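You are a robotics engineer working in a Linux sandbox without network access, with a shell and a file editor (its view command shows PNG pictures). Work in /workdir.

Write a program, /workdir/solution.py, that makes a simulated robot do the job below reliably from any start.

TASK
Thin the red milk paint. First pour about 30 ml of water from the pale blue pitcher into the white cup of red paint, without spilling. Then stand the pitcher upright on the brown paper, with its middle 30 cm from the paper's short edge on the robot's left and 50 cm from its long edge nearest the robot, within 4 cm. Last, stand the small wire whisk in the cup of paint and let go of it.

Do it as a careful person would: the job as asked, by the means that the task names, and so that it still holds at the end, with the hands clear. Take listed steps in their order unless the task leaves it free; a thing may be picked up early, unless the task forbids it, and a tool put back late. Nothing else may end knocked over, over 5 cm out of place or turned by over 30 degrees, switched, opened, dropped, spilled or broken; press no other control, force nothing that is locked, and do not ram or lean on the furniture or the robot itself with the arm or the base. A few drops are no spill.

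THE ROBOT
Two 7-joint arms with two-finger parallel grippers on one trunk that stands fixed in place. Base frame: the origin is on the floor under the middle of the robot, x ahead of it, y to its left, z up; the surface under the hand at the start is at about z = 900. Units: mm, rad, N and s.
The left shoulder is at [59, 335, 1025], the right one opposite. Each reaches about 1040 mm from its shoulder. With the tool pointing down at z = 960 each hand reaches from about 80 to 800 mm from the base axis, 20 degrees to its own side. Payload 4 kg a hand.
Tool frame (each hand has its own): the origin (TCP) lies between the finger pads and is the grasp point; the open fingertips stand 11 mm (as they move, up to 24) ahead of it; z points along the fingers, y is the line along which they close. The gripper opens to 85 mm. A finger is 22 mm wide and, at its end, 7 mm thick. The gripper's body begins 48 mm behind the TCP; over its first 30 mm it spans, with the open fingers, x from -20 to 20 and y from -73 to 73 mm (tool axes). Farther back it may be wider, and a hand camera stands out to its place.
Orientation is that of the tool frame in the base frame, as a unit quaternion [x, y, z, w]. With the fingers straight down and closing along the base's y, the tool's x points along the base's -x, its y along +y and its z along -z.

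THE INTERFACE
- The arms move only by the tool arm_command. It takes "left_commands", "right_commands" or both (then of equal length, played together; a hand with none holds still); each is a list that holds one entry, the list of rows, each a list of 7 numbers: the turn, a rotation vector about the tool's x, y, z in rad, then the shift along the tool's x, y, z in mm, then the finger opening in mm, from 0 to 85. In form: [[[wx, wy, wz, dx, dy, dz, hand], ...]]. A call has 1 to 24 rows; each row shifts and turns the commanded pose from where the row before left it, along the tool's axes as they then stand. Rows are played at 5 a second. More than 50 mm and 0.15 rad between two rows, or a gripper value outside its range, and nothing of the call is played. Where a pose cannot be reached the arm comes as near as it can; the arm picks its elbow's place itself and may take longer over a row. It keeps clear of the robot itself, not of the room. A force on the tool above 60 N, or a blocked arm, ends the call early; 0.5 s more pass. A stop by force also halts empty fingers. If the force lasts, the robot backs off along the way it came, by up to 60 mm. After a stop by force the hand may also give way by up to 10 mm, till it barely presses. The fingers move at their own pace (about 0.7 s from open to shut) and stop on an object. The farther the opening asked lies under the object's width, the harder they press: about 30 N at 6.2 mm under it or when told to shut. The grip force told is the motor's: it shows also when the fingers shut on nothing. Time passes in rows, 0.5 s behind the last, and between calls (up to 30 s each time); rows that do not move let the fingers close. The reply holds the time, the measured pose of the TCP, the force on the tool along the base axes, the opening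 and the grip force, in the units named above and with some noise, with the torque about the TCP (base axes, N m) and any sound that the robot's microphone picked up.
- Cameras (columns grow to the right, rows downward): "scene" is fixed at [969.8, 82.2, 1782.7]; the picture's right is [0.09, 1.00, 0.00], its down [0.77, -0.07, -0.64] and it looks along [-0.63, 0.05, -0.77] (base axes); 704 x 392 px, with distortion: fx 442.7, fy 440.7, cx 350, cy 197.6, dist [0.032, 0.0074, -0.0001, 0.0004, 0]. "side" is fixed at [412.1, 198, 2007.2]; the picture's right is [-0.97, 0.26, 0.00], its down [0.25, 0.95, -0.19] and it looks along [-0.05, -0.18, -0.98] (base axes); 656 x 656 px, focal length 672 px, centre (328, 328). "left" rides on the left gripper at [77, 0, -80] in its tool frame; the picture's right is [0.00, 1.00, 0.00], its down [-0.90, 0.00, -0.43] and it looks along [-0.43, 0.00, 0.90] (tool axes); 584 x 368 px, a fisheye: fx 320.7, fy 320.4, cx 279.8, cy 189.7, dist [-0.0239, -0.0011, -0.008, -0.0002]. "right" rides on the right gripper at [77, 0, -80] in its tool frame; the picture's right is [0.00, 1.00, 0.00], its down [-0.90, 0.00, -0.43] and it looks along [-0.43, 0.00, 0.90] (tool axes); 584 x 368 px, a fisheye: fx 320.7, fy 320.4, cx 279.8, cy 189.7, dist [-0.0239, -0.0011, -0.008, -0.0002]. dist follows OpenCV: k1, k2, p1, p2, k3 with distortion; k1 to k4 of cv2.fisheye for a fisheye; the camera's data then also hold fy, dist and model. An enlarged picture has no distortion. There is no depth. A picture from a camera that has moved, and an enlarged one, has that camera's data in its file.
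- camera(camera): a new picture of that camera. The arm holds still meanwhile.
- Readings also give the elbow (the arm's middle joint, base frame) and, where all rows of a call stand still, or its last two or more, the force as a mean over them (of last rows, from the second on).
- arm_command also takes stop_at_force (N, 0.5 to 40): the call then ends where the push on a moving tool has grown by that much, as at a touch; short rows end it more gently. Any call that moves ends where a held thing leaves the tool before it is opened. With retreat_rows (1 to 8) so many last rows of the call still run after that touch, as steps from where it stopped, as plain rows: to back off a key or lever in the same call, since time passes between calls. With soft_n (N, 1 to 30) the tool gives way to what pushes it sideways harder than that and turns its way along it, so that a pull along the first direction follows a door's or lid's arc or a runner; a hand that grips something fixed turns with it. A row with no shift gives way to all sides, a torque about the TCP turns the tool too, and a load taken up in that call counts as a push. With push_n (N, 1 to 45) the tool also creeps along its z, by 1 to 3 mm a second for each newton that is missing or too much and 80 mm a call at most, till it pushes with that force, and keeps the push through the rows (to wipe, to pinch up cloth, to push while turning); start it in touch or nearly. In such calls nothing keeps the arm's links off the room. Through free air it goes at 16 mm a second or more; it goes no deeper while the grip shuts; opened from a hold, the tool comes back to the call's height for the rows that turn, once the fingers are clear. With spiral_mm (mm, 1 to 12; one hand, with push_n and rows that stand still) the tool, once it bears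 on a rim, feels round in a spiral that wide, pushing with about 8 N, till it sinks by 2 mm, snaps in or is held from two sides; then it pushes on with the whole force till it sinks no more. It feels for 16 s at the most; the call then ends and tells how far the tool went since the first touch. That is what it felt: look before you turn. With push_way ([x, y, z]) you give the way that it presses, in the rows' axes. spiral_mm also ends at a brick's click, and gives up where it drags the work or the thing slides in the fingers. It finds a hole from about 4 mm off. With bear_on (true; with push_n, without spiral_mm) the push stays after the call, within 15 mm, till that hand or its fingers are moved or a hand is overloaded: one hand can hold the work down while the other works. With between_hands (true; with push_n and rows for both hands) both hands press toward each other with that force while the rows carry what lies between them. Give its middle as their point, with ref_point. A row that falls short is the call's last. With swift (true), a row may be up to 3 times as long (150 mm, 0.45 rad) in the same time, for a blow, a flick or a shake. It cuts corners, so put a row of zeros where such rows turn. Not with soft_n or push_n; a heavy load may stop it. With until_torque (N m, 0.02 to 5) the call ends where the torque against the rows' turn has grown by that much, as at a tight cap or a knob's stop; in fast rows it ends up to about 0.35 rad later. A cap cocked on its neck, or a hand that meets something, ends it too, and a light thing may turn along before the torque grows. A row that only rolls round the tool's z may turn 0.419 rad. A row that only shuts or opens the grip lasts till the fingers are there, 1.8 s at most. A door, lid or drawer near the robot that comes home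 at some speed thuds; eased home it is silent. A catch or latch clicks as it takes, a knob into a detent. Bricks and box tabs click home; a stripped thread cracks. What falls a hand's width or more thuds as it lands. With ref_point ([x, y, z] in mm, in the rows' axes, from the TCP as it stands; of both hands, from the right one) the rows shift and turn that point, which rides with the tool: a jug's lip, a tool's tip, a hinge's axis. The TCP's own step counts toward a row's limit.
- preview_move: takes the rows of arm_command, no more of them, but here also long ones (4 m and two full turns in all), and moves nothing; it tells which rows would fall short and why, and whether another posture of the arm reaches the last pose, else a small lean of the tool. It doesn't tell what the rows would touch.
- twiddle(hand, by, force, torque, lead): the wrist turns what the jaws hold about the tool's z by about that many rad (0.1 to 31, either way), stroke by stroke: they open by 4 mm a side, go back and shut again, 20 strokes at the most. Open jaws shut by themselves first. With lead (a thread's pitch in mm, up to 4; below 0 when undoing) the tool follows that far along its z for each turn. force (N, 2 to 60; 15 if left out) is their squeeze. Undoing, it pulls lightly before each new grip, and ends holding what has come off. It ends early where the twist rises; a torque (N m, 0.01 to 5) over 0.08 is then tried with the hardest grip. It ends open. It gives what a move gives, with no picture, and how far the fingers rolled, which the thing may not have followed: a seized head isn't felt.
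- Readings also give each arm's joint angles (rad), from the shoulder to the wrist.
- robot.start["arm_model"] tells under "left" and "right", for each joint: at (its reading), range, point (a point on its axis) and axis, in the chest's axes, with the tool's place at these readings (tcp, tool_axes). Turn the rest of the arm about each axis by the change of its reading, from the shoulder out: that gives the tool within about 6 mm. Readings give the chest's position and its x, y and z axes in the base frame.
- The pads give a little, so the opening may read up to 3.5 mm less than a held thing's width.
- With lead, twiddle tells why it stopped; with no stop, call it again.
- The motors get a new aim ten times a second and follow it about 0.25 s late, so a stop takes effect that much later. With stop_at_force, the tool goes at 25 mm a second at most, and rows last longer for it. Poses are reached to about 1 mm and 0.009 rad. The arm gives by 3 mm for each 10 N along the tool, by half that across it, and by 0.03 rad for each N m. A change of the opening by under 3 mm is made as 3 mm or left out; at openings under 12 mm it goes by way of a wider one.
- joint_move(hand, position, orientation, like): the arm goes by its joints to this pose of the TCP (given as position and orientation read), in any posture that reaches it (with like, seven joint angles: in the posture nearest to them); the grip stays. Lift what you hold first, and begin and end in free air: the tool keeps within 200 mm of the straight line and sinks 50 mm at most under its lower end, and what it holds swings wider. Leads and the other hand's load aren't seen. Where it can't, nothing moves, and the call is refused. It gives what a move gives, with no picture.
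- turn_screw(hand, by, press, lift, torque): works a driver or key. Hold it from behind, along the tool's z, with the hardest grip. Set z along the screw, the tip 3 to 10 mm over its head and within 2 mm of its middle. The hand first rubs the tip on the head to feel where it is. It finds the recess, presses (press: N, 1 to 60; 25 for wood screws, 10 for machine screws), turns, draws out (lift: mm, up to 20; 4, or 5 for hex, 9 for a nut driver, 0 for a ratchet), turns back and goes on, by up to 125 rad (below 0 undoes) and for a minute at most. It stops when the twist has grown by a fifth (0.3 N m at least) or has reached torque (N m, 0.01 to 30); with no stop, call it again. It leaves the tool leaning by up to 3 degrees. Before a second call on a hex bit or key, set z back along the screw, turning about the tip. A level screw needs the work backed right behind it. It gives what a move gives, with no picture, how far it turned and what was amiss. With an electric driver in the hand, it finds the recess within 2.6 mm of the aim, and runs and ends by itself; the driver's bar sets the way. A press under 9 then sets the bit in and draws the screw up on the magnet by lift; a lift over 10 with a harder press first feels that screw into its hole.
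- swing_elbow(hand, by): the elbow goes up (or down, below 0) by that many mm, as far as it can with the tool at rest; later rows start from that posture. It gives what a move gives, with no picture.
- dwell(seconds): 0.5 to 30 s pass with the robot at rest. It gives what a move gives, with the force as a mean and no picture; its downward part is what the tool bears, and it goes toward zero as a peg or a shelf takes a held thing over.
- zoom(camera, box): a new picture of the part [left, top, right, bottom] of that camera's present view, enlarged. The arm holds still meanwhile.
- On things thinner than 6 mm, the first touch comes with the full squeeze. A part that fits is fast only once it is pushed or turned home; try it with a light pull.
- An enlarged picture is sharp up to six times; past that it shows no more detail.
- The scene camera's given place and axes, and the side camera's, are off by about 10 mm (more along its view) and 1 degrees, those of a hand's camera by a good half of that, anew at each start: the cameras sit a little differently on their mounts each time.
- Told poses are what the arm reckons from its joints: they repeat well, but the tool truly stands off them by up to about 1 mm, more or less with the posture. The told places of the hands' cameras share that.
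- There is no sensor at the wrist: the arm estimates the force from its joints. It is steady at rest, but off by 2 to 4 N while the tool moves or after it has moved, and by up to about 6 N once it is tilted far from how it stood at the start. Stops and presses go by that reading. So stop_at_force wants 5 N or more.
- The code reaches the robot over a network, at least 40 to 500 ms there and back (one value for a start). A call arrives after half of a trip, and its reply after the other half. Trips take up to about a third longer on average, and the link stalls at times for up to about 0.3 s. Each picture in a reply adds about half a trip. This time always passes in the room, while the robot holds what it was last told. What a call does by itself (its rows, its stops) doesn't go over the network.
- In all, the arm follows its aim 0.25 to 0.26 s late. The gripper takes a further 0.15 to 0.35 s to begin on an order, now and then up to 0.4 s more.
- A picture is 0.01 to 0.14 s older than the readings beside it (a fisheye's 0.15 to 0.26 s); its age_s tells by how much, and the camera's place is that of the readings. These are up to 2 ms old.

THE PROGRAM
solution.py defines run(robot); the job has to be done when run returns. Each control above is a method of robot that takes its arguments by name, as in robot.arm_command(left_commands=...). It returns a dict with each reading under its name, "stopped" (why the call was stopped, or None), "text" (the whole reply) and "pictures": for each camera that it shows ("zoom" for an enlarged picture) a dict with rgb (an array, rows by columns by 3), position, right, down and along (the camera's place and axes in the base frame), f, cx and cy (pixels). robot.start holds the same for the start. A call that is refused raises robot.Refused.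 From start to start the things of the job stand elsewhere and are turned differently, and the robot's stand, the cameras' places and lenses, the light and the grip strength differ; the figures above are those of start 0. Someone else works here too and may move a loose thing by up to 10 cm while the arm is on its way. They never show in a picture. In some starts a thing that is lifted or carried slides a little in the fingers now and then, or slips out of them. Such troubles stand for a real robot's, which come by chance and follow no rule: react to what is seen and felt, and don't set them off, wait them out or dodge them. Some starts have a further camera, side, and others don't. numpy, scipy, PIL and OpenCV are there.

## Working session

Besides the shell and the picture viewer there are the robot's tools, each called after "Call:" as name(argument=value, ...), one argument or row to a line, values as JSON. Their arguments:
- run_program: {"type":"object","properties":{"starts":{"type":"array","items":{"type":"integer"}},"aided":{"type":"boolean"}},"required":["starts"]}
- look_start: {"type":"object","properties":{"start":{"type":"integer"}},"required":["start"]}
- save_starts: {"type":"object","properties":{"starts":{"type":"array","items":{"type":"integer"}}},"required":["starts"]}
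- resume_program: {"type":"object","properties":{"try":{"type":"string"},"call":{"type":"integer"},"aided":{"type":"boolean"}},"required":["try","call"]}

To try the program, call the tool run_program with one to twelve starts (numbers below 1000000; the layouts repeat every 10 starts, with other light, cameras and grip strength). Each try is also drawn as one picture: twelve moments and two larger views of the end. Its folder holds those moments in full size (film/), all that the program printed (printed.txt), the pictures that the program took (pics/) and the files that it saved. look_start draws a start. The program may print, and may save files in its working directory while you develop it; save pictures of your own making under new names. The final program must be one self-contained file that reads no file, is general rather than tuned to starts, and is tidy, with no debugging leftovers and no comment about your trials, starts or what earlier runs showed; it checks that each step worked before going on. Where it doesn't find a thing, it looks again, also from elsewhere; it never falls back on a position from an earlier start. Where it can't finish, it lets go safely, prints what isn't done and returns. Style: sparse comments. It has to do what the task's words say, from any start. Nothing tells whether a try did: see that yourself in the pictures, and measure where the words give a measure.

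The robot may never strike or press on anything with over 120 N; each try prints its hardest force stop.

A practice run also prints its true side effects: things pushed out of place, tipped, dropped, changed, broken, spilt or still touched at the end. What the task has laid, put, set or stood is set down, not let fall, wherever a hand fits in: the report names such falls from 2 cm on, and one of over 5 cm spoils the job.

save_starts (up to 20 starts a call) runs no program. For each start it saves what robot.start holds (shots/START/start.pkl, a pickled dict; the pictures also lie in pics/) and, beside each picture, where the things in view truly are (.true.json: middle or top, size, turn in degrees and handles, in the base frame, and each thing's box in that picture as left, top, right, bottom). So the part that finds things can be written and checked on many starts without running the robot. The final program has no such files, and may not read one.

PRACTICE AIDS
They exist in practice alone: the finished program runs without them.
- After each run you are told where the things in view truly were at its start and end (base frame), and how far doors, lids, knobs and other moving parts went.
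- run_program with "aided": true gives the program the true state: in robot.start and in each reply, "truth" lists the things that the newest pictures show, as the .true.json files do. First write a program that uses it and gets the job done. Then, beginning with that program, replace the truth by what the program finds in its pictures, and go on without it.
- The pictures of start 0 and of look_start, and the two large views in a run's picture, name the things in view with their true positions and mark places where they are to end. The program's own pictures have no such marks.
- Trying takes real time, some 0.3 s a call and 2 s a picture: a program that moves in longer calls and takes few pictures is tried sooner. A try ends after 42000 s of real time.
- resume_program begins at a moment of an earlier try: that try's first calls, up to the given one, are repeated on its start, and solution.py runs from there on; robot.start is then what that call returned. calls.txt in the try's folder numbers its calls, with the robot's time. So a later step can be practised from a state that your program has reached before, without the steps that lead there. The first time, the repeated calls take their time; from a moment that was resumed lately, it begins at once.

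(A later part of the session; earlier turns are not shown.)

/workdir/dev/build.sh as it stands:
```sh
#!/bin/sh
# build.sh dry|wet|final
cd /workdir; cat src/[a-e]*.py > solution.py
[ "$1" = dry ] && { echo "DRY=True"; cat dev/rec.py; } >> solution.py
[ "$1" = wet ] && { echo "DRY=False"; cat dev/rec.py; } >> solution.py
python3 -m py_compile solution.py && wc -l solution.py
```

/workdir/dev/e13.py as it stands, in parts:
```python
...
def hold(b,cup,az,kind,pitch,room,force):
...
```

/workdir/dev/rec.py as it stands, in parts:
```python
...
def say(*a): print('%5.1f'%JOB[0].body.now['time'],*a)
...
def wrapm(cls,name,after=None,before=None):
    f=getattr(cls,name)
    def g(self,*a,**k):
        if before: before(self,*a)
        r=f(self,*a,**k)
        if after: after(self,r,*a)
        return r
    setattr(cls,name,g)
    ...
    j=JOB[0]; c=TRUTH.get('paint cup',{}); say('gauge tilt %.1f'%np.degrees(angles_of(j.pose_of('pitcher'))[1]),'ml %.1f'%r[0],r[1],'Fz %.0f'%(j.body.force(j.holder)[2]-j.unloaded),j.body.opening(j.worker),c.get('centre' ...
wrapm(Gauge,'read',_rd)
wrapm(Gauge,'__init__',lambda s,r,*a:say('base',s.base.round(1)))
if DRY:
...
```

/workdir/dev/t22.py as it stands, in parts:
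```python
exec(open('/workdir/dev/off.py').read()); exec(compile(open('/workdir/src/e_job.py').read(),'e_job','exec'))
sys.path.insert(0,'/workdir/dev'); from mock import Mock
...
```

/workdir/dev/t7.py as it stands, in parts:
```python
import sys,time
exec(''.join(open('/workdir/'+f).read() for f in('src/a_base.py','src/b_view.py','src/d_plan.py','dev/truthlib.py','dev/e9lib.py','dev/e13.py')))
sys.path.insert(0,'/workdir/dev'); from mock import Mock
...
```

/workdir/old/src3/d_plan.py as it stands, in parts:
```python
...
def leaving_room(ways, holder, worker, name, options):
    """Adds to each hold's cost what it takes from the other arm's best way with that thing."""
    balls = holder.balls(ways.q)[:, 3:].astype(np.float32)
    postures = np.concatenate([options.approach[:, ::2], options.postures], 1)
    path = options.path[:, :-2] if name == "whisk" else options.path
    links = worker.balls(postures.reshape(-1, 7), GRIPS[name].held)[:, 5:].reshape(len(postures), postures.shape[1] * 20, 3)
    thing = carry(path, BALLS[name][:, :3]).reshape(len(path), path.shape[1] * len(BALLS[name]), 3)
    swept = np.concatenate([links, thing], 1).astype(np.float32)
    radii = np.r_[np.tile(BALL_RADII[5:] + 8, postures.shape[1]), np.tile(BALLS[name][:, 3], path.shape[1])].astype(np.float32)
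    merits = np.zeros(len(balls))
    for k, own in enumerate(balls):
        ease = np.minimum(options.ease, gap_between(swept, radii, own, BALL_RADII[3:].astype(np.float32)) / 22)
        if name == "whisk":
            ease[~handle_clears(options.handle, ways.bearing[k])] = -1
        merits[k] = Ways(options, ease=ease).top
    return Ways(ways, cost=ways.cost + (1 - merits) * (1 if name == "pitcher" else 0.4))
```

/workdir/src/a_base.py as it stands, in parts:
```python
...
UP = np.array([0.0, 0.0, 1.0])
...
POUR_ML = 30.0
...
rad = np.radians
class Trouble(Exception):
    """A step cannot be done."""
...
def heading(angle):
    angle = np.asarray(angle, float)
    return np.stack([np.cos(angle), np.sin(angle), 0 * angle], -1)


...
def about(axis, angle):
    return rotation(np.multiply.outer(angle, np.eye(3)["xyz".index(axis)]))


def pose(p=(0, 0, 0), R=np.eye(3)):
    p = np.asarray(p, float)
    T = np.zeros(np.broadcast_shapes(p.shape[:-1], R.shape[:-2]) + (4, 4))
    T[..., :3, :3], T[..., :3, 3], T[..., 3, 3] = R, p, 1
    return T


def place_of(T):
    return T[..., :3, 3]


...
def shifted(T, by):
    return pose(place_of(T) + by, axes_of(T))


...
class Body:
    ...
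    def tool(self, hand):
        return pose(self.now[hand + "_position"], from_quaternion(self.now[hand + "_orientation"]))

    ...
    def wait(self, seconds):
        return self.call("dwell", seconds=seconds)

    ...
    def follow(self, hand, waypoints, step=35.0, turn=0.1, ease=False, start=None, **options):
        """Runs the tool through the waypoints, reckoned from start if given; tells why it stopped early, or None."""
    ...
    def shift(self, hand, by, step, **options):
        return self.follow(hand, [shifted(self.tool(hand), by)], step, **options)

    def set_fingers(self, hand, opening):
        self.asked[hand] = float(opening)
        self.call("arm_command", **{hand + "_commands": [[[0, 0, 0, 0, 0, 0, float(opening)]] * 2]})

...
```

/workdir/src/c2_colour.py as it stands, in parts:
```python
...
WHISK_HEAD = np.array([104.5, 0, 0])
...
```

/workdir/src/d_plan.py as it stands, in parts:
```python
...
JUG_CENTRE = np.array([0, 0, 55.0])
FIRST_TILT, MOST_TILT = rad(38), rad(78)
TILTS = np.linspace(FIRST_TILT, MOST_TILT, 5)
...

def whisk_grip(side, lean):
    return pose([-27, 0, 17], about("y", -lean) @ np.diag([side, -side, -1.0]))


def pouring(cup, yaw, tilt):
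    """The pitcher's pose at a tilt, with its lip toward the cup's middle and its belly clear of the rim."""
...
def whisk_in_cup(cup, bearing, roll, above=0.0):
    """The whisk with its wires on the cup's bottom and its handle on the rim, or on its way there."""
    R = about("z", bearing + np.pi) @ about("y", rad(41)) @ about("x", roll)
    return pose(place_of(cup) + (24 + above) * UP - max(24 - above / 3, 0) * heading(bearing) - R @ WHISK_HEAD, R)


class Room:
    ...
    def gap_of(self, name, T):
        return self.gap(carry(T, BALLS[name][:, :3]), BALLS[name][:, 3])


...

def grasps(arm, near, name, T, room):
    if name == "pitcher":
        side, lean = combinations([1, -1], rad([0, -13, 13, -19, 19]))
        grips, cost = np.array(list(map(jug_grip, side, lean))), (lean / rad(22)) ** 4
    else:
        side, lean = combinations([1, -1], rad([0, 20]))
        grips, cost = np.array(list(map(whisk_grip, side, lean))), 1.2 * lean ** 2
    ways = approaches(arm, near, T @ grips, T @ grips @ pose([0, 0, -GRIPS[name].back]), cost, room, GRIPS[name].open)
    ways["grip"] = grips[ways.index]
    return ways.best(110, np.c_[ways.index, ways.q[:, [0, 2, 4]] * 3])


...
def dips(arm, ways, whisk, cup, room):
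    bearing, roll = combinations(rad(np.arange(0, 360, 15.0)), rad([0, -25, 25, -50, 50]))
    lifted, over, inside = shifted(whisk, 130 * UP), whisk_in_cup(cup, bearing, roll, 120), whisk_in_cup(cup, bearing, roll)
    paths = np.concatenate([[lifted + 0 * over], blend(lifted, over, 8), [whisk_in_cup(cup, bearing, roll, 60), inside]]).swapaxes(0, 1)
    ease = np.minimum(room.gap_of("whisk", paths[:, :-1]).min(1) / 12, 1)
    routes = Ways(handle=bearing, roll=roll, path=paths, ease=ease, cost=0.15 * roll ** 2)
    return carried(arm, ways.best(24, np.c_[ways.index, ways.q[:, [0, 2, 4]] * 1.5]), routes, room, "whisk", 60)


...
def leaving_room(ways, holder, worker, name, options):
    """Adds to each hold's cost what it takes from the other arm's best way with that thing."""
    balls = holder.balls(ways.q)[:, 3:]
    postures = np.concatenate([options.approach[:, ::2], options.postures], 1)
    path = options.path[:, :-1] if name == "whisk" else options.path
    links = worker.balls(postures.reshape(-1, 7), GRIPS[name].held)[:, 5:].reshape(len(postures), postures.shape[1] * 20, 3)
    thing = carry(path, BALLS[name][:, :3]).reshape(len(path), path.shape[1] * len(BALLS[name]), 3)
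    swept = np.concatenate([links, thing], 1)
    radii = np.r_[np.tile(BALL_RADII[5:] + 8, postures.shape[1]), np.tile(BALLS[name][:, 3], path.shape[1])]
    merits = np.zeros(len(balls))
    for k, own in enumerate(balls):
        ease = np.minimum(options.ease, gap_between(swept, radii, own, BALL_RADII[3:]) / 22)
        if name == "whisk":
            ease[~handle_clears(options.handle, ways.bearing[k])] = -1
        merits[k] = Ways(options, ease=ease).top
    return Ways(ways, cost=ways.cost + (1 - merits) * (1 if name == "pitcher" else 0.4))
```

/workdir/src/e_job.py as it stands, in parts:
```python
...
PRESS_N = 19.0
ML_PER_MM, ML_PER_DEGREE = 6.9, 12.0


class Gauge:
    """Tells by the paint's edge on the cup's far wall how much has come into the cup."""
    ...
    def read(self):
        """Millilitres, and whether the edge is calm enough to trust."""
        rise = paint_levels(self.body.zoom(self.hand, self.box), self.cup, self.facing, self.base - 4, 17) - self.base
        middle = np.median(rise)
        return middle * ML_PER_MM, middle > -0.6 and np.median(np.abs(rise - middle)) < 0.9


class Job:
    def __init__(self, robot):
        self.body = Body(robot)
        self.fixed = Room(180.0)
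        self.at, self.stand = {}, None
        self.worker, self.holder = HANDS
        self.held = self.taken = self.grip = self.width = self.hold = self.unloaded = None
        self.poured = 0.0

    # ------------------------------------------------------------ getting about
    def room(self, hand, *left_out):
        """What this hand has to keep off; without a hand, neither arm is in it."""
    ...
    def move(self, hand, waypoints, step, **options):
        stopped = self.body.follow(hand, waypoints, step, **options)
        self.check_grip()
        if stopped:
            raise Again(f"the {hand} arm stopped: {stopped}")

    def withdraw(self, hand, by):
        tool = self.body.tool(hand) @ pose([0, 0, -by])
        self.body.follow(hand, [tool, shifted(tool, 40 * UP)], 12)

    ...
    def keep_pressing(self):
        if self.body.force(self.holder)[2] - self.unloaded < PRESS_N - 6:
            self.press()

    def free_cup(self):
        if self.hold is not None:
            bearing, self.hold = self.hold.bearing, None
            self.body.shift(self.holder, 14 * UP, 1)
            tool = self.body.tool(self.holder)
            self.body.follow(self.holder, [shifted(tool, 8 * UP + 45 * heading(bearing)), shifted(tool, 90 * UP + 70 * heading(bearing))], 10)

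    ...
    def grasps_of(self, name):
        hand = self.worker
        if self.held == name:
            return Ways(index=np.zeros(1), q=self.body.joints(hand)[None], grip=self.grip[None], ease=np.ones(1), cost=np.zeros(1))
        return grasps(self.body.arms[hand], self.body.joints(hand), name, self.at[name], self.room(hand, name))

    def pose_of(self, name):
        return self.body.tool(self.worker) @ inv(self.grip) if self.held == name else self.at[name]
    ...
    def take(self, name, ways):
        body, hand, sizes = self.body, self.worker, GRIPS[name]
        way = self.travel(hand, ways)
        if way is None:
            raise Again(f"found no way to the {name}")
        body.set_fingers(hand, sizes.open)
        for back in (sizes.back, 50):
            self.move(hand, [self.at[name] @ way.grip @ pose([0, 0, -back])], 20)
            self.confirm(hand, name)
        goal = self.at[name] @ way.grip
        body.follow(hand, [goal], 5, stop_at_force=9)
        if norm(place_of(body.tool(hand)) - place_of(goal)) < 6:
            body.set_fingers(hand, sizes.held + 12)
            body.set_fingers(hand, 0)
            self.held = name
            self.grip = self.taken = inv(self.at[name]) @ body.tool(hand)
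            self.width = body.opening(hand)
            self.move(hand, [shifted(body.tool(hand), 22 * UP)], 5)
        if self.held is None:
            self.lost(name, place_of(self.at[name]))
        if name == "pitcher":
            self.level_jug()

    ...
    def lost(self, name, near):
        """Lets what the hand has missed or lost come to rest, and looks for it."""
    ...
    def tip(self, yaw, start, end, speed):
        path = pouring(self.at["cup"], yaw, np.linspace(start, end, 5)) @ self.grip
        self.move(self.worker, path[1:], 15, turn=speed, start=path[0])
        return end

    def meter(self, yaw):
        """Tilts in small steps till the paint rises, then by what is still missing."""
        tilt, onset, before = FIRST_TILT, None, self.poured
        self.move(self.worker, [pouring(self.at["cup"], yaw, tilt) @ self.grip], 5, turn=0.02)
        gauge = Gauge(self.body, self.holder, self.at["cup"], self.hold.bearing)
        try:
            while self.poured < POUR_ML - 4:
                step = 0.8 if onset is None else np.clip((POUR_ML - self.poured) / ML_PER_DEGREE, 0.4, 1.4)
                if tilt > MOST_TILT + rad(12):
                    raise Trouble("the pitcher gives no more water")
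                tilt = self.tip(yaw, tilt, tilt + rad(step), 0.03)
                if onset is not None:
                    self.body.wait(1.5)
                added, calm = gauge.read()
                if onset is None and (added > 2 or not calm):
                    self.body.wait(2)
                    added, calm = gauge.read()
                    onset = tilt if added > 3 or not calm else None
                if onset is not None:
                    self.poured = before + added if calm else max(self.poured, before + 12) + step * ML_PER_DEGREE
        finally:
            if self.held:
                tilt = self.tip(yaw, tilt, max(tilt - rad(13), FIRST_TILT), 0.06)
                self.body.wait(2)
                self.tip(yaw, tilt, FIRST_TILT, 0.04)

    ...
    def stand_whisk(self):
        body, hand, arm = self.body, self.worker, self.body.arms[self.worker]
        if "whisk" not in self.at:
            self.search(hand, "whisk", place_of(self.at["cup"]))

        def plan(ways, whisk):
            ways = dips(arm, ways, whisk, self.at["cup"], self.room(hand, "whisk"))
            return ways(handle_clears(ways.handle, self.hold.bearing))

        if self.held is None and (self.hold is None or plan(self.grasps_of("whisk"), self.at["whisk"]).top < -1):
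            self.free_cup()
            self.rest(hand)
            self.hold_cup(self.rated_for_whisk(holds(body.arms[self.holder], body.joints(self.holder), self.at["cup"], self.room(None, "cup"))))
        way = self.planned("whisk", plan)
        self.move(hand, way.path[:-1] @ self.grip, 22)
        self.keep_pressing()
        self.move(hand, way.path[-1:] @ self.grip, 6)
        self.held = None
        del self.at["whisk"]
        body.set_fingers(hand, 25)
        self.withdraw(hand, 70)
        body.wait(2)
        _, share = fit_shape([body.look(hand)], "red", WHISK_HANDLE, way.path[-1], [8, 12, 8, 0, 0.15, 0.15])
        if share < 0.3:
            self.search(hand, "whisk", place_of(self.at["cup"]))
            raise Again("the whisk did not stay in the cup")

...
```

```bash
cd /workdir; mkdir -p old/src4 && cp src/*.py old/src4/ && python - <<'P'
import re
def sub(path, old, new):
    s=open(path).read(); assert s.count(old)==1, (path, old, s.count(old)); open(path,'w').write(s.replace(old,new))
E='src/e_job.py'; Dp='src/d_plan.py'
sub(E,'''        """Millilitres, and whether the edge is calm enough to trust."""''','''        """Millilitres, and whether the edge is even enough to trust."""''')
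sub(E,'''middle > -0.6 and np.median(np.abs(rise - middle)) < 0.9''','''np.median(np.abs(rise - middle)) < 1.2''')
sub(E,'''ML_PER_MM, ML_PER_DEGREE = 6.9, 12.0
''','''ML_PER_MM, ML_PER_DEGREE = 6.9, 12.0
ML_UNSEEN = 3.0  # still on its way, or hidden in the ripples, when the level is read
''')
s=open(E).read()
a=s.index('    def meter(self, yaw):'); b=s.index('        finally:\n            if self.held:')
s=s[:a]+'''    def meter(self, yaw):
        """Tilts in steps that give no more than is still missing, and reads the level once the paint stirs."""
        tilt, before = FIRST_TILT, self.poured
        self.move(self.worker, [pouring(self.at["cup"], yaw, tilt) @ self.grip], 5, turn=0.02)
        gauge = Gauge(self.body, self.holder, self.at["cup"], self.hold.bearing)
        try:
            tilt = self.tip(yaw, tilt, DRY_TILT, 0.03)
            while self.poured < POUR_ML - 4:
                if tilt > MOST_TILT + rad(12):
                    raise Trouble("the pitcher gives no more water")
                step = np.clip((POUR_ML - self.poured) / ML_PER_DEGREE, 0.4, 2.1)
                tilt = self.tip(yaw, tilt, tilt + rad(step), 0.03)
                added, even = gauge.read()
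                if abs(added) > 2.5 or not even:
                    self.body.wait(1.2)
                    added, even = gauge.read()
                    self.poured = before + max(added + ML_UNSEEN, 0) if even else self.poured + 0.7 * step * ML_PER_DEGREE
'''+s[b:]
open(E,'w').write(s)
sub(Dp,'FIRST_TILT, MOST_TILT = rad(38), rad(78)','FIRST_TILT, DRY_TILT, MOST_TILT = rad([38, 56, 78])')
sub(Dp,'''about("y", rad(41)) @ about("x", roll)
    return pose(place_of(cup) + (24 + above) * UP - max(24 - above / 3, 0) * heading(bearing) - R @ WHISK_HEAD, R)''','''about("y", rad(41 if above else 37.5)) @ about("x", roll)
    return pose(place_of(cup) + (20.5 + above) * UP - max(26 - above / 3, 0) * heading(bearing) - R @ WHISK_HEAD, R)''')
sub(Dp,'''[whisk_in_cup(cup, bearing, roll, 60), inside]]).swapaxes(0, 1)
    ease = np.minimum(room.gap_of("whisk", paths[:, :-1]).min(1) / 12, 1)''','''inside]).swapaxes(0, 1)
    ease = np.minimum(room.gap_of("whisk", paths[:, :-2]).min(1) / 12, 1)''')
sub(Dp,'''    lifted, over, inside = shifted(whisk, 130 * UP), whisk_in_cup(cup, bearing, roll, 120), whisk_in_cup(cup, bearing, roll)
''','''    lifted = shifted(whisk, 130 * UP)
    over, *inside = [whisk_in_cup(cup, bearing, roll, above) for above in (123, 63, 15, 0)]
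''')
sub(Dp,'''path = options.path[:, :-1] if name == "whisk"''','''path = options.path[:, :-2] if name == "whisk"''')
sub(Dp,'''def whisk_grip(side, lean):
    return pose([-27, 0, 17],''','''def whisk_grip(side, lean, along):
    return pose([along, 0, 17],''')
sub(Dp,'def grasps(arm, near, name, T, room):','def grasps(arm, near, name, T, room, misses=0):')
sub(Dp,'''        grips, cost = np.array(list(map(whisk_grip, side, lean))), 1.2 * lean ** 2''','''        along = (-27, -35, -18)[misses % 3]
        grips, cost = np.array([whisk_grip(*option, along) for option in zip(side, lean)]), 1.2 * lean ** 2''')
sub(E,'''name, self.at[name], self.room(hand, name))

    def pose_of''','''name, self.at[name], self.room(hand, name), self.misses[name])

    def pose_of''')
sub(E,'''        self.poured = 0.0
''','''        self.poured, self.misses = 0.0, collections.Counter()
''')
sub(E,'''        if self.held is None:
            self.lost(name, place_of(self.at[name]))''','''        if self.held is None:
            self.misses[name] += 1
            self.lost(name, place_of(self.at[name]))''')
sub(E,'''        self.move(hand, way.path[:-1] @ self.grip, 22)
        self.keep_pressing()
        self.move(hand, way.path[-1:] @ self.grip, 6)
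        self.held = None
        del self.at["whisk"]
        body.set_fingers(hand, 25)
        self.withdraw(hand, 70)
        body.wait(2)
''','''        self.move(hand, way.path[:-2] @ self.grip, 22)
        self.keep_pressing()
        self.move(hand, way.path[-2:] @ self.grip, 9, turn=0.03)
        self.held = None
        del self.at["whisk"]
        body.set_fingers(hand, 25)
        body.follow(hand, [body.tool(hand) @ pose([0, 0, -40])], 12)
        self.free_cup()
        self.withdraw(hand, 30)
''')
sub(E,'self.body.shift(self.holder, 14 * UP, 1)','self.body.shift(self.holder, 14 * UP, 3)')
R='dev/rec.py'
sub(R,'''wrapm(Gauge,'__init__',lambda s,r,*a:say('base',s.base.round(1)))''','''GA=[]
wrapm(Gauge,'__init__',lambda s,r,*a:(GA.append(s),say('base %.1f'%np.median(s.base))))
def _fin(s,r):
    if GA and s.hold is not None: say('FINAL ml %.1f'%_read(GA[0])[0],'reckoned %.1f'%s.poured)
wrapm(Job,'stand_jug',_fin)
wrapm(Job,'free_cup',lambda s,r:say('freed real %.0f'%(time.time()-T0)))''')
sub(R,"wrapm(Gauge,'read',_rd)","_read=Gauge.read\nwrapm(Gauge,'read',_rd)")
P
dev/build.sh wet; cat dev/t32.py | head -40
```

```text
1628 solution.py
exec(open('/workdir/dev/joblib.py').read())
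import resource,tracemalloc
tracemalloc.start()
for n in map(int,sys.argv[1:]):
    j=Job(Mock(n)); j.at,j.stand,H=R[100+n]; j.fixed=Room(H); t=time.time(); tracemalloc.reset_peak()
    w=j.rated_holds(j.at['pitcher']); print(n,D(w.bearing[:3]),w.merit[:3],'%.1fs'%(time.time()-t),'peak MB',tracemalloc.get_traced_memory()[1]>>20,'rss',resource.getrusage(0).ru_maxrss>>10)
```

```bash
cd /workdir; cat dev/joblib.py | head -20; python dev/t32.py 0 1 2 3 4 5 6 7 8 9
```

```text
exec(open('/workdir/dev/off.py').read()); exec(compile(open('/workdir/src/e_job.py').read(),'e_job','exec'))
sys.path.insert(0,'/workdir/dev'); from mock import Mock
np.set_printoptions(linewidth=200,suppress=True,precision=2)
D=lambda a:np.round(np.degrees(wrap(np.array(a)))).astype(int)
R=pickle.load(open('/workdir/dev/rooms2.pkl','rb'))
def state(n,e):
    j=Job(Mock(n%10)); _,j.stand,H=R[100+n%10]; j.fixed=Room(H); j.at=dict(e['at']); j.held=e['held']; j.grip=e['grip']
    for h in HANDS:
        j.body.now[h+'_joint angles']=e['q'][h]; j.body.now[h+'_position']=place_of(e['tools'][h]); j.body.now[h+'_orientation']=quaternion(axes_of(e['tools'][h])); j.body.now[h+'_opening']=e['opening'][h]
    if e['bearing'] is not None: j.hold=Ways(bearing=e['bearing'])
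    return j
def terms(arm,q,room,opening,fingers=True):
    balls = arm.balls(q, opening); keep = np.ones(len(BALL_RADII), bool); keep[:3], keep[FINGERS] = False, fingers
    return np.array([(arm.slack(q) - 0.08) / 0.25, (np.abs(q[:, 3]) - 0.2) / 0.4, (arm.own_gap(balls) - 25) / 50,(room.gap(balls[:, keep], BALL_RADII[keep]) - 8) / 30]).T
def deaths(arm,w,room):
    import collections
    st=(np.abs(np.diff(w.postures,axis=1)).sum(2)>0).sum(1); q=w.postures[:,-1]; T=terms(arm,q,room,60); c=collections.Counter()
    for k in range(len(st)):
        if w.ease[k]>0: c['ok']+=1; continue
        why='unreached' if T[k].min()>0 else ['slack%d'%np.minimum(q[k]-arm.low,arm.high-q[k]).argmin(),'stretch','own','room'][T[k].argmin()]
0 [-90 -90 -90] [0.23 0.22 0.22] 8.5s peak MB 68 rss 171
1 [-110  -70  -70] [0.36 0.35 0.35] 9.4s peak MB 68 rss 176
2 [-120 -120 -110] [0.34 0.32 0.31] 8.8s peak MB 68 rss 179
3 [-70 170 -60] [-0.32 -0.44 -0.44] 7.2s peak MB 68 rss 199
4 [ -70 -120  -80] [0.25 0.2  0.15] 11.3s peak MB 68 rss 199
5 [-100 -100 -100] [ 0.06  0.06 -0.04] 9.7s peak MB 68 rss 199
6 [-50 -70 -70] [ 0.04 -0.08 -0.08] 5.9s peak MB 68 rss 199
7 [-60 -70 -70] [-0.22 -0.4  -0.4 ] 6.8s peak MB 68 rss 199
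8 [-70 -70 -80] [-0.94 -0.94 -0.94] 7.2s peak MB 68 rss 199
9 [-120  -80 -110] [0.36 0.34 0.33] 8.8s peak MB 68 rss 199
```

Call:
run_program(
  starts=[120,121,122,123,124,125,126,127,128,129],
  aided=false,
)

```text
start 120: the program ran to its end; ended at 250 s after 122 calls; force stops 0; side effects: none; picture: runs/034_start120/film.png
truly, at the start (base frame, mm): pale blue pitcher middle [627.0, 249.0, 978.0], turned 99.0 degrees; paint cup middle [358.0, -216.0, 938.0], turned -148.0 degrees; papered table top top [540.0, -350.0, 900.0], turned -90.0 degrees; mini whisk middle [316.0, -49.0, 912.0], turned -6.0 degrees; white mixing cup middle [280.0, 545.0, 938.0], turned -90.0 degrees; kitchen scale tare button middle [238.0, 679.0, 919.0], slid to -0.0 (shut 0.0, open 2.0); bottle cap middle [326.0, 273.0, 1030.0], turned -28.0 degrees; powder spoon middle [475.0, 650.0, 909.0], turned -87.0 degrees; kitchen scale middle [320.0, 740.0, 909.0], turned -86.0 degrees; two-inch paint brush middle [405.0, 7.0, 907.0], turned 4.0 degrees; yellow mixing cup middle [580.0, 550.0, 938.0], turned -90.0 degrees; bonding agent bottle middle [326.0, 273.0, 967.0], turned -28.0 degrees; kraft paper sheet middle [534.0, -366.0, 900.0], its own corners [[172.0, 361.0, 900.0], [165.0, -1089.0, 900.0], [887.0, -1094.0, 900.0], [888.0, 385.0, 900.0]], 100% lying open; powder tub middle [590.0, 760.0, 943.0], turned -55.0 degrees; mixer switch middle [424.0, 872.0, 933.0], slid to 0.0 (shut 0.0, open 12.0); cordless paint mixer middle [423.0, 872.0, 915.0], turned -90.0 degrees
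truly, at the end (base frame, mm): pale blue pitcher middle [659.0, 72.0, 978.0], turned 159.0 degrees; paint cup middle [358.0, -216.0, 938.0], turned -148.0 degrees; papered table top top [540.0, -350.0, 900.0], turned -90.0 degrees; mini whisk middle [380.0, -205.0, 960.0], turned -149.0 degrees; bottle cap middle [323.0, 269.0, 1030.0], turned -28.0 degrees; bonding agent bottle middle [323.0, 269.0, 967.0], turned -28.0 degrees; white mixing cup middle [280.0, 545.0, 938.0], turned -90.0 degrees; half-painted board middle [504.0, -474.0, 910.0], turned -21.0 degrees; used measuring scoop middle [354.0, 177.0, 918.0], turned -90.0 degrees; kraft paper sheet middle [533.0, -367.0, 901.0], its own corners [[168.0, 355.0, 900.0], [165.0, -1089.0, 900.0], [887.0, -1094.0, 900.0], [884.0, 386.0, 900.0]], 100% lying open; kitchen scale tare button middle [238.0, 679.0, 919.0], slid to -0.0 (shut 0.0, open 2.0); powder spoon middle [475.0, 650.0, 909.0], turned -87.0 degrees; yellow mixing cup middle [580.0, 550.0, 938.0], turned -90.0 degrees
truly, parts that move: kitchen scale tare button slides from 0 (shut) to 2 (open) mm: -0 at the start, -0 to -0 on the way, -0 at the end; mixer switch slides from 0 (shut) to 12 (open) mm: 0 at the start, 0 to 0 on the way, 0 at the end

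start 121: the program ran to its end; ended at 266 s after 117 calls; force stops 0; side effects: none; picture: runs/034_start121/film.png
truly, at the start (base frame, mm): pale blue pitcher middle [510.0, 370.0, 978.0], turned 89.0 degrees; paint cup middle [502.0, -71.0, 938.0], turned -75.0 degrees; papered table top top [540.0, -300.0, 900.0], turned -90.0 degrees; mini whisk middle [316.0, 1.0, 912.0], turned -6.0 degrees; bottle cap middle [326.0, 323.0, 1030.0], turned -28.0 degrees; bonding agent bottle middle [326.0, 323.0, 967.0], turned -28.0 degrees; two-inch paint brush middle [405.0, 57.0, 907.0], turned 4.0 degrees; used measuring scoop middle [356.0, 231.0, 918.0], turned -90.0 degrees; kraft paper sheet middle [534.0, -316.0, 900.0], its own corners [[172.0, 411.0, 900.0], [165.0, -1039.0, 900.0], [887.0, -1044.0, 900.0], [888.0, 435.0, 900.0]], 100% lying open
truly, at the end (base frame, mm): pale blue pitcher middle [660.0, 127.0, 978.0], turned -152.0 degrees; paint cup middle [502.0, -71.0, 938.0], turned -75.0 degrees; papered table top top [540.0, -300.0, 900.0], turned -90.0 degrees; mini whisk middle [517.0, -51.0, 960.0], turned -133.0 degrees; bottle cap middle [326.0, 323.0, 1030.0], turned -28.0 degrees; bonding agent bottle middle [326.0, 323.0, 967.0], turned -28.0 degrees; white mixing cup middle [280.0, 595.0, 938.0], turned -90.0 degrees; used measuring scoop middle [356.0, 231.0, 918.0], turned -90.0 degrees; half-painted board middle [504.0, -424.0, 910.0], turned -21.0 degrees; kraft paper sheet middle [534.0, -316.0, 900.0], its own corners [[172.0, 411.0, 900.0], [165.0, -1039.0, 900.0], [887.0, -1044.0, 900.0], [888.0, 435.0, 900.0]], 100% lying open; wax lump middle [339.0, -697.0, 906.0], turned -90.0 degrees

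start 122: the program ran to its end; ended at 286 s after 124 calls; force stops 0; side effects: spilled 14 ml, which were soaked up; picture: runs/034_start122/film.png
truly, at the start (base frame, mm): pale blue pitcher middle [535.0, 141.0, 978.0], turned -105.0 degrees; paint cup middle [521.0, -184.0, 938.0], turned 108.0 degrees; papered table top top [540.0, -400.0, 900.0], turned -90.0 degrees; mini whisk middle [316.0, -99.0, 912.0], turned -6.0 degrees; bottle cap middle [326.0, 223.0, 1030.0], turned -28.0 degrees; used measuring scoop middle [356.0, 131.0, 918.0], turned -90.0 degrees; bonding agent bottle middle [326.0, 223.0, 967.0], turned -28.0 degrees; two-inch paint brush middle [405.0, -43.0, 907.0], turned 4.0 degrees; kraft paper sheet middle [534.0, -416.0, 900.0], its own corners [[172.0, 311.0, 900.0], [165.0, -1139.0, 900.0], [887.0, -1144.0, 900.0], [888.0, 335.0, 900.0]], 100% lying open
truly, at the end (base frame, mm): pale blue pitcher middle [659.0, 30.0, 978.0], turned -131.0 degrees; paint cup middle [522.0, -184.0, 938.0], turned 108.0 degrees; papered table top top [540.0, -400.0, 900.0], turned -90.0 degrees; mini whisk middle [546.0, -182.0, 959.0], turned -176.0 degrees; bottle cap middle [326.0, 223.0, 1030.0], turned -28.0 degrees; white mixing cup middle [280.0, 495.0, 938.0], turned -90.0 degrees; bonding agent bottle middle [326.0, 223.0, 967.0], turned -28.0 degrees; kitchen scale tare button middle [238.0, 629.0, 919.0], slid to -0.0 (shut 0.0, open 2.0); powder spoon middle [475.0, 600.0, 909.0], turned -87.0 degrees; half-painted board middle [504.0, -524.0, 910.0], turned -21.0 degrees; kraft paper sheet middle [534.0, -416.0, 900.0], its own corners [[172.0, 311.0, 900.0], [165.0, -1139.0, 900.0], [887.0, -1144.0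, 900.0], [888.0, 335.0, 900.0]], 100% lying open; yellow mixing cup middle [580.0, 500.0, 938.0], turned -90.0 degrees; kitchen scale middle [320.0, 690.0, 909.0], turned -86.0 degrees; used measuring scoop middle [356.0, 131.0, 918.0], turned -90.0 degrees
truly, parts that move: kitchen scale tare button slides from 0 (shut) to 2 (open) mm: -0 at the start, -0 to -0 on the way, -0 at the end

start 123: the program ran to its end; ended at 331 s after 139 calls; force stops 0; side effects: none; picture: runs/034_start123/film.png
truly, at the start (base frame, mm): pale blue pitcher middle [673.0, 237.0, 978.0], turned -136.0 degrees; paint cup middle [195.0, -198.0, 938.0], turned 92.0 degrees; papered table top top [540.0, -400.0, 900.0], turned -90.0 degrees; mini whisk middle [316.0, -99.0, 912.0], turned -6.0 degrees; white mixing cup middle [280.0, 495.0, 938.0], turned -90.0 degrees; kitchen scale tare button middle [238.0, 629.0, 919.0], slid to -0.0 (shut 0.0, open 2.0); powder spoon middle [475.0, 600.0, 909.0], turned -87.0 degrees; kitchen scale middle [320.0, 690.0, 909.0], turned -86.0 degrees; two-inch paint brush middle [405.0, -43.0, 907.0], turned 4.0 degrees; bottle cap middle [326.0, 223.0, 1030.0], turned -28.0 degrees; yellow mixing cup middle [580.0, 500.0, 938.0], turned -90.0 degrees; kraft paper sheet middle [534.0, -416.0, 900.0], its own corners [[172.0, 311.0, 900.0], [165.0, -1139.0, 900.0], [887.0, -1144.0, 900.0], [888.0, 335.0, 900.0]], 100% lying open; mixer switch middle [424.0, 822.0, 933.0], slid to 0.0 (shut 0.0, open 12.0); bonding agent bottle middle [326.0, 223.0, 967.0], turned -28.0 degrees; powder tub middle [590.0, 710.0, 943.0], turned -55.0 degrees; cordless paint mixer middle [423.0, 822.0, 915.0], turned -90.0 degrees
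truly, at the end (base frame, mm): pale blue pitcher middle [648.0, 22.0, 978.0], turned 21.0 degrees; paint cup middle [194.0, -196.0, 938.0], turned 90.0 degrees; papered table top top [540.0, -400.0, 900.0], turned -90.0 degrees; mini whisk middle [170.0, -190.0, 960.0], turned -8.0 degrees; bottle cap middle [326.0, 223.0, 1030.0], turned -28.0 degrees; white mixing cup middle [280.0, 495.0, 938.0], turned -90.0 degrees; bonding agent bottle middle [326.0, 223.0, 967.0], turned -28.0 degrees; kitchen scale tare button middle [238.0, 629.0, 919.0], slid to -0.0 (shut 0.0, open 2.0); half-painted board middle [504.0, -525.0, 910.0], turned -21.0 degrees; powder spoon middle [475.0, 600.0, 909.0], turned -87.0 degrees; kraft paper sheet middle [534.0, -416.0, 900.0], its own corners [[172.0, 310.0, 900.0], [165.0, -1139.0, 900.0], [887.0, -1144.0, 900.0], [888.0, 335.0, 900.0]], 100% lying open; yellow mixing cup middle [580.0, 500.0, 938.0], turned -90.0 degrees; kitchen scale middle [320.0, 690.0, 909.0], turned -86.0 degrees; used measuring scoop middle [356.0, 131.0, 918.0], turned -90.0 degrees
truly, parts that move: kitchen scale tare button slides from 0 (shut) to 2 (open) mm: -0 at the start, -0 to -0 on the way, -0 at the end; mixer switch slides from 0 (shut) to 12 (open) mm: 0 at the start, 0 to 0 on the way, 0 at the end

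start 124: the program ran to its end; ended at 321 s after 169 calls; force stops 0; side effects: spilled 9 ml, which were soaked up; picture: runs/034_start124/film.png
truly, at the start (base frame, mm): pale blue pitcher middle [568.0, 288.0, 978.0], turned 160.0 degrees; paint cup middle [498.0, -144.0, 938.0], turned 154.0 degrees; papered table top top [540.0, -300.0, 900.0], turned -90.0 degrees; mini whisk middle [316.0, 1.0, 912.0], turned -6.0 degrees; white mixing cup middle [280.0, 595.0, 938.0], turned -90.0 degrees; bottle cap middle [326.0, 323.0, 1030.0], turned -28.0 degrees; kitchen scale tare button middle [238.0, 729.0, 919.0], slid to -0.0 (shut 0.0, open 2.0); powder spoon middle [475.0, 700.0, 909.0], turned -87.0 degrees; kitchen scale middle [320.0, 790.0, 909.0], turned -86.0 degrees; bonding agent bottle middle [326.0, 323.0, 967.0], turned -28.0 degrees; two-inch paint brush middle [405.0, 57.0, 907.0], turned 4.0 degrees; yellow mixing cup middle [580.0, 600.0, 938.0], turned -90.0 degrees; kraft paper sheet middle [534.0, -316.0, 900.0], its own corners [[172.0, 411.0, 900.0], [165.0, -1039.0, 900.0], [887.0, -1044.0, 900.0], [888.0, 435.0, 900.0]], 100% lying open; half-painted board middle [504.0, -425.0, 910.0], turned -21.0 degrees; used measuring scoop middle [356.0, 231.0, 918.0], turned -90.0 degrees; mixer switch middle [424.0, 922.0, 933.0], slid to 0.0 (shut 0.0, open 12.0)
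truly, at the end (base frame, mm): pale blue pitcher middle [659.0, 126.0, 978.0], turned -112.0 degrees; paint cup middle [499.0, -144.0, 938.0], turned 154.0 degrees; papered table top top [540.0, -300.0, 900.0], turned -90.0 degrees; mini whisk middle [523.0, -139.0, 960.0], turned -164.0 degrees; bottle cap middle [326.0, 322.0, 1030.0], turned -28.0 degrees; bonding agent bottle middle [326.0, 322.0, 967.0], turned -28.0 degrees; white mixing cup middle [280.0, 595.0, 938.0], turned -90.0 degrees; used measuring scoop middle [356.0, 231.0, 918.0], turned -90.0 degrees; half-painted board middle [504.0, -425.0, 910.0], turned -21.0 degrees; kraft paper sheet middle [534.0, -316.0, 900.0], its own corners [[172.0, 410.0, 900.0], [166.0, -1040.0, 900.0], [887.0, -1044.0, 900.0], [888.0, 435.0, 900.0]], 100% lying open; wax lump middle [339.0, -698.0, 906.0], turned -90.0 degrees
truly, parts that move: kitchen scale tare button slides from 0 (shut) to 2 (open) mm: -0 at the start, -0 to -0 on the way, -0 at the end; mixer switch slides from 0 (shut) to 12 (open) mm: 0 at the start, 0 to 0 on the way, 0 at the end

start 125: the program ran to its end; ended at 249 s after 115 calls; force stops 0; side effects: none; picture: runs/034_start125/film.png
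truly, at the start (base frame, mm): pale blue pitcher middle [552.0, 197.0, 978.0], turned 75.0 degrees; paint cup middle [357.0, -229.0, 938.0], turned -89.0 degrees; papered table top top [540.0, -350.0, 900.0], turned -90.0 degrees; mini whisk middle [316.0, -49.0, 912.0], turned -6.0 degrees; white mixing cup middle [280.0, 545.0, 938.0], turned -90.0 degrees; bottle cap middle [326.0, 273.0, 1030.0], turned -28.0 degrees; kitchen scale tare button middle [238.0, 679.0, 919.0], slid to -0.0 (shut 0.0, open 2.0); powder spoon middle [475.0, 650.0, 909.0], turned -87.0 degrees; two-inch paint brush middle [405.0, 7.0, 907.0], turned 4.0 degrees; kitchen scale middle [320.0, 740.0, 909.0], turned -86.0 degrees; yellow mixing cup middle [580.0, 550.0, 938.0], turned -90.0 degrees; bonding agent bottle middle [326.0, 273.0, 967.0], turned -28.0 degrees; kraft paper sheet middle [534.0, -366.0, 900.0], its own corners [[172.0, 361.0, 900.0], [165.0, -1089.0, 900.0], [887.0, -1094.0, 900.0], [888.0, 385.0, 900.0]], 100% lying open; powder tub middle [590.0, 760.0, 943.0], turned -55.0 degrees; mixer switch middle [424.0, 872.0, 933.0], slid to 0.0 (shut 0.0, open 12.0); cordless paint mixer middle [423.0, 872.0, 915.0], turned -90.0 degrees
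truly, at the end (base frame, mm): pale blue pitcher middle [661.0, 74.0, 978.0], turned 172.0 degrees; paint cup middle [356.0, -228.0, 938.0], turned -89.0 degrees; papered table top top [540.0, -350.0, 900.0], turned -90.0 degrees; mini whisk middle [380.0, -222.0, 960.0], turned -164.0 degrees; bottle cap middle [325.0, 272.0, 1030.0], turned -28.0 degrees; bonding agent bottle middle [325.0, 272.0, 967.0], turned -28.0 degrees; white mixing cup middle [280.0, 545.0, 938.0], turned -90.0 degrees; half-painted board middle [504.0, -475.0, 910.0], turned -21.0 degrees; used measuring scoop middle [356.0, 181.0, 918.0], turned -90.0 degrees; kraft paper sheet middle [534.0, -366.0, 900.0], its own corners [[172.0, 360.0, 900.0], [165.0, -1089.0, 900.0], [887.0, -1094.0, 900.0], [888.0, 385.0, 900.0]], 100% lying open; kitchen scale tare button middle [238.0, 679.0, 919.0], slid to -0.0 (shut 0.0, open 2.0); powder spoon middle [475.0, 650.0, 909.0], turned -87.0 degrees; yellow mixing cup middle [580.0, 550.0, 938.0], turned -90.0 degrees
truly, parts that move: kitchen scale tare button slides from 0 (shut) to 2 (open) mm: -0 at the start, -0 to -0 on the way, -0 at the end; mixer switch slides from 0 (shut) to 12 (open) mm: 0 at the start, 0 to 0 on the way, 0 at the end

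start 126: the program ran to its end; ended at 242 s after 118 calls; force stops 0; side effects: none; picture: runs/034_start126/film.png
truly, at the start (base frame, mm): pale blue pitcher middle [621.0, 328.0, 978.0], turned 39.0 degrees; paint cup middle [225.0, -186.0, 938.0], turned -66.0 degrees; papered table top top [540.0, -350.0, 900.0], turned -90.0 degrees; mini whisk middle [316.0, -49.0, 912.0], turned -6.0 degrees; white mixing cup middle [280.0, 545.0, 938.0], turned -90.0 degrees; two-inch paint brush middle [405.0, 7.0, 907.0], turned 4.0 degrees; kitchen scale tare button middle [238.0, 679.0, 919.0], slid to -0.0 (shut 0.0, open 2.0); bottle cap middle [326.0, 273.0, 1030.0], turned -28.0 degrees; kitchen scale middle [320.0, 740.0, 909.0], turned -86.0 degrees; powder spoon middle [475.0, 650.0, 909.0], turned -87.0 degrees; yellow mixing cup middle [580.0, 550.0, 938.0], turned -90.0 degrees; bonding agent bottle middle [326.0, 273.0, 967.0], turned -28.0 degrees; used measuring scoop middle [356.0, 181.0, 918.0], turned -90.0 degrees; kraft paper sheet middle [534.0, -366.0, 900.0], its own corners [[172.0, 361.0, 900.0], [165.0, -1089.0, 900.0], [887.0, -1094.0, 900.0], [888.0, 385.0, 900.0]], 100% lying open; mixer switch middle [424.0, 872.0, 933.0], slid to 0.0 (shut 0.0, open 12.0); powder tub middle [590.0, 760.0, 943.0], turned -55.0 degrees
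truly, at the end (base frame, mm): pale blue pitcher middle [648.0, 75.0, 978.0], turned 26.0 degrees; paint cup middle [225.0, -185.0, 938.0], turned -67.0 degrees; papered table top top [540.0, -350.0, 900.0], turned -90.0 degrees; mini whisk middle [200.0, -187.0, 960.0], turned 14.0 degrees; bottle cap middle [326.0, 272.0, 1030.0], turned -28.0 degrees; bonding agent bottle middle [326.0, 272.0, 967.0], turned -28.0 degrees; white mixing cup middle [280.0, 545.0, 938.0], turned -90.0 degrees; half-painted board middle [504.0, -475.0, 910.0], turned -21.0 degrees; used measuring scoop middle [356.0, 181.0, 918.0], turned -90.0 degrees; kraft paper sheet middle [534.0, -366.0, 900.0], its own corners [[172.0, 360.0, 900.0], [165.0, -1089.0, 900.0], [887.0, -1094.0, 900.0], [888.0, 385.0, 900.0]], 100% lying open; kitchen scale tare button middle [238.0, 679.0, 919.0], slid to -0.0 (shut 0.0, open 2.0); powder spoon middle [475.0, 650.0, 909.0], turned -87.0 degrees; yellow mixing cup middle [580.0, 550.0, 938.0], turned -90.0 degrees
truly, parts that move: kitchen scale tare button slides from 0 (shut) to 2 (open) mm: -0 at the start, -0 to -0 on the way, -0 at the end; mixer switch slides from 0 (shut) to 12 (open) mm: 0 at the start, 0 to 0 on the way, 0 at the end

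start 127: the program ran to its end; ended at 331 s after 167 calls; force stops 0; side effects: none; picture: runs/034_start127/film.png
truly, at the start (base frame, mm): pale blue pitcher middle [745.0, 215.0, 978.0], turned -170.0 degrees; paint cup middle [247.0, -120.0, 938.0], turned 138.0 degrees; papered table top top [590.0, -300.0, 900.0], turned -90.0 degrees; mini whisk middle [366.0, 1.0, 912.0], turned -6.0 degrees; bottle cap middle [376.0, 323.0, 1030.0], turned -28.0 degrees; bonding agent bottle middle [376.0, 323.0, 967.0], turned -28.0 degrees; used measuring scoop middle [406.0, 231.0, 918.0], turned -90.0 degrees; two-inch paint brush middle [455.0, 57.0, 907.0], turned 4.0 degrees; kraft paper sheet middle [584.0, -316.0, 900.0], its own corners [[222.0, 411.0, 900.0], [215.0, -1039.0, 900.0], [937.0, -1044.0, 900.0], [938.0, 435.0, 900.0]], 100% lying open
truly, at the end (base frame, mm): pale blue pitcher middle [710.0, 113.0, 978.0], turned 110.0 degrees; paint cup middle [247.0, -120.0, 938.0], turned 137.0 degrees; papered table top top [590.0, -300.0, 900.0], turned -90.0 degrees; mini whisk middle [223.0, -125.0, 960.0], turned 13.0 degrees; bottle cap middle [376.0, 323.0, 1030.0], turned -28.0 degrees; bonding agent bottle middle [376.0, 323.0, 967.0], turned -28.0 degrees; white mixing cup middle [330.0, 595.0, 938.0], turned -90.0 degrees; used measuring scoop middle [406.0, 231.0, 918.0], turned -90.0 degrees; half-painted board middle [554.0, -425.0, 910.0], turned -21.0 degrees; wax lump middle [389.0, -697.0, 906.0], turned -90.0 degrees
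truly, parts that move: kitchen scale tare button slides from 0 (shut) to 2 (open) mm: -0 at the start, -0 to -0 on the way, -0 at the end

start 128: the program ran to its end; ended at 292 s after 138 calls; force stops 0; side effects: none; picture: runs/034_start128/film.png
truly, at the start (base frame, mm): pale blue pitcher middle [647.0, 269.0, 978.0], turned -70.0 degrees; paint cup middle [291.0, -153.0, 938.0], turned 99.0 degrees; papered table top top [540.0, -300.0, 900.0], turned -90.0 degrees; mini whisk middle [316.0, 1.0, 912.0], turned -6.0 degrees; white mixing cup middle [280.0, 595.0, 938.0], turned -90.0 degrees; bottle cap middle [326.0, 323.0, 1030.0], turned -28.0 degrees; kitchen scale tare button middle [238.0, 729.0, 919.0], slid to -0.0 (shut 0.0, open 2.0); two-inch paint brush middle [405.0, 57.0, 907.0], turned 4.0 degrees; powder spoon middle [475.0, 700.0, 909.0], turned -87.0 degrees; bonding agent bottle middle [326.0, 323.0, 967.0], turned -28.0 degrees; kitchen scale middle [320.0, 790.0, 909.0], turned -86.0 degrees; yellow mixing cup middle [580.0, 600.0, 938.0], turned -90.0 degrees; kraft paper sheet middle [534.0, -316.0, 900.0], its own corners [[172.0, 411.0, 900.0], [165.0, -1039.0, 900.0], [887.0, -1044.0, 900.0], [888.0, 435.0, 900.0]], 100% lying open; used measuring scoop middle [356.0, 231.0, 918.0], turned -90.0 degrees; half-painted board middle [504.0, -424.0, 910.0], turned -21.0 degrees; mixer switch middle [424.0, 922.0, 933.0], slid to 0.0 (shut 0.0, open 12.0)
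truly, at the end (base frame, mm): pale blue pitcher middle [650.0, 114.0, 978.0], turned 38.0 degrees; paint cup middle [290.0, -153.0, 938.0], turned 99.0 degrees; papered table top top [540.0, -300.0, 900.0], turned -90.0 degrees; mini whisk middle [267.0, -147.0, 960.0], turned -14.0 degrees; bottle cap middle [326.0, 323.0, 1030.0], turned -28.0 degrees; bonding agent bottle middle [326.0, 323.0, 967.0], turned -28.0 degrees; white mixing cup middle [280.0, 595.0, 938.0], turned -90.0 degrees; used measuring scoop middle [356.0, 231.0, 918.0], turned -90.0 degrees; half-painted board middle [504.0, -424.0, 910.0], turned -21.0 degrees; kraft paper sheet middle [534.0, -316.0, 900.0], its own corners [[172.0, 411.0, 900.0], [165.0, -1039.0, 900.0], [887.0, -1044.0, 900.0], [888.0, 435.0, 900.0]], 100% lying open; wax lump middle [339.0, -697.0, 906.0], turned -90.0 degrees
truly, parts that move: kitchen scale tare button slides from 0 (shut) to 2 (open) mm: -0 at the start, -0 to -0 on the way, -0 at the end; mixer switch slides from 0 (shut) to 12 (open) mm: 0 at the start, 0 to 0 on the way, 0 at the end

start 129: the program ran to its end; ended at 227 s after 122 calls; force stops 0; side effects: none; picture: runs/034_start129/film.png
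truly, at the start (base frame, mm): pale blue pitcher middle [562.0, 248.0, 978.0], turned -61.0 degrees; paint cup middle [524.0, -175.0, 938.0], turned -102.0 degrees; papered table top top [540.0, -400.0, 900.0], turned -90.0 degrees; mini whisk middle [316.0, -99.0, 912.0], turned -6.0 degrees; white mixing cup middle [280.0, 495.0, 938.0], turned -90.0 degrees; kitchen scale tare button middle [238.0, 629.0, 919.0], slid to -0.0 (shut 0.0, open 2.0); kitchen scale middle [320.0, 690.0, 909.0], turned -86.0 degrees; powder spoon middle [475.0, 600.0, 909.0], turned -87.0 degrees; two-inch paint brush middle [405.0, -43.0, 907.0], turned 4.0 degrees; yellow mixing cup middle [580.0, 500.0, 938.0], turned -90.0 degrees; bottle cap middle [326.0, 223.0, 1030.0], turned -28.0 degrees; mixer switch middle [424.0, 822.0, 933.0], slid to 0.0 (shut 0.0, open 12.0); cordless paint mixer middle [423.0, 822.0, 915.0], turned -90.0 degrees; powder tub middle [590.0, 710.0, 943.0], turned -55.0 degrees; bonding agent bottle middle [326.0, 223.0, 967.0], turned -28.0 degrees; used measuring scoop middle [356.0, 131.0, 918.0], turned -90.0 degrees
truly, at the end (base frame, mm): pale blue pitcher middle [649.0, 33.0, 978.0], turned -111.0 degrees; paint cup middle [524.0, -175.0, 938.0], turned -102.0 degrees; papered table top top [540.0, -400.0, 900.0], turned -90.0 degrees; mini whisk middle [539.0, -155.0, 960.0], turned -133.0 degrees; bottle cap middle [326.0, 223.0, 1030.0], turned -28.0 degrees; white mixing cup middle [280.0, 495.0, 938.0], turned -90.0 degrees; bonding agent bottle middle [326.0, 223.0, 967.0], turned -28.0 degrees; kitchen scale tare button middle [238.0, 629.0, 919.0], slid to -0.0 (shut 0.0, open 2.0); half-painted board middle [504.0, -524.0, 910.0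], turned -21.0 degrees; powder spoon middle [475.0, 600.0, 909.0], turned -87.0 degrees; kraft paper sheet middle [534.0, -416.0, 900.0], its own corners [[172.0, 311.0, 900.0], [165.0, -1139.0, 900.0], [887.0, -1144.0, 900.0], [888.0, 335.0, 900.0]], 100% lying open; yellow mixing cup middle [580.0, 500.0, 938.0], turned -90.0 degrees; kitchen scale middle [320.0, 690.0, 909.0], turned -86.0 degrees; used measuring scoop middle [356.0, 131.0, 918.0], turned -90.0 degrees
truly, parts that move: kitchen scale tare button slides from 0 (shut) to 2 (open) mm: -0 at the start, -0 to -0 on the way, -0 at the end; mixer switch slides from 0 (shut) to 12 (open) mm: 0 at the start, 0 to 0 on the way, 0 at the end
```

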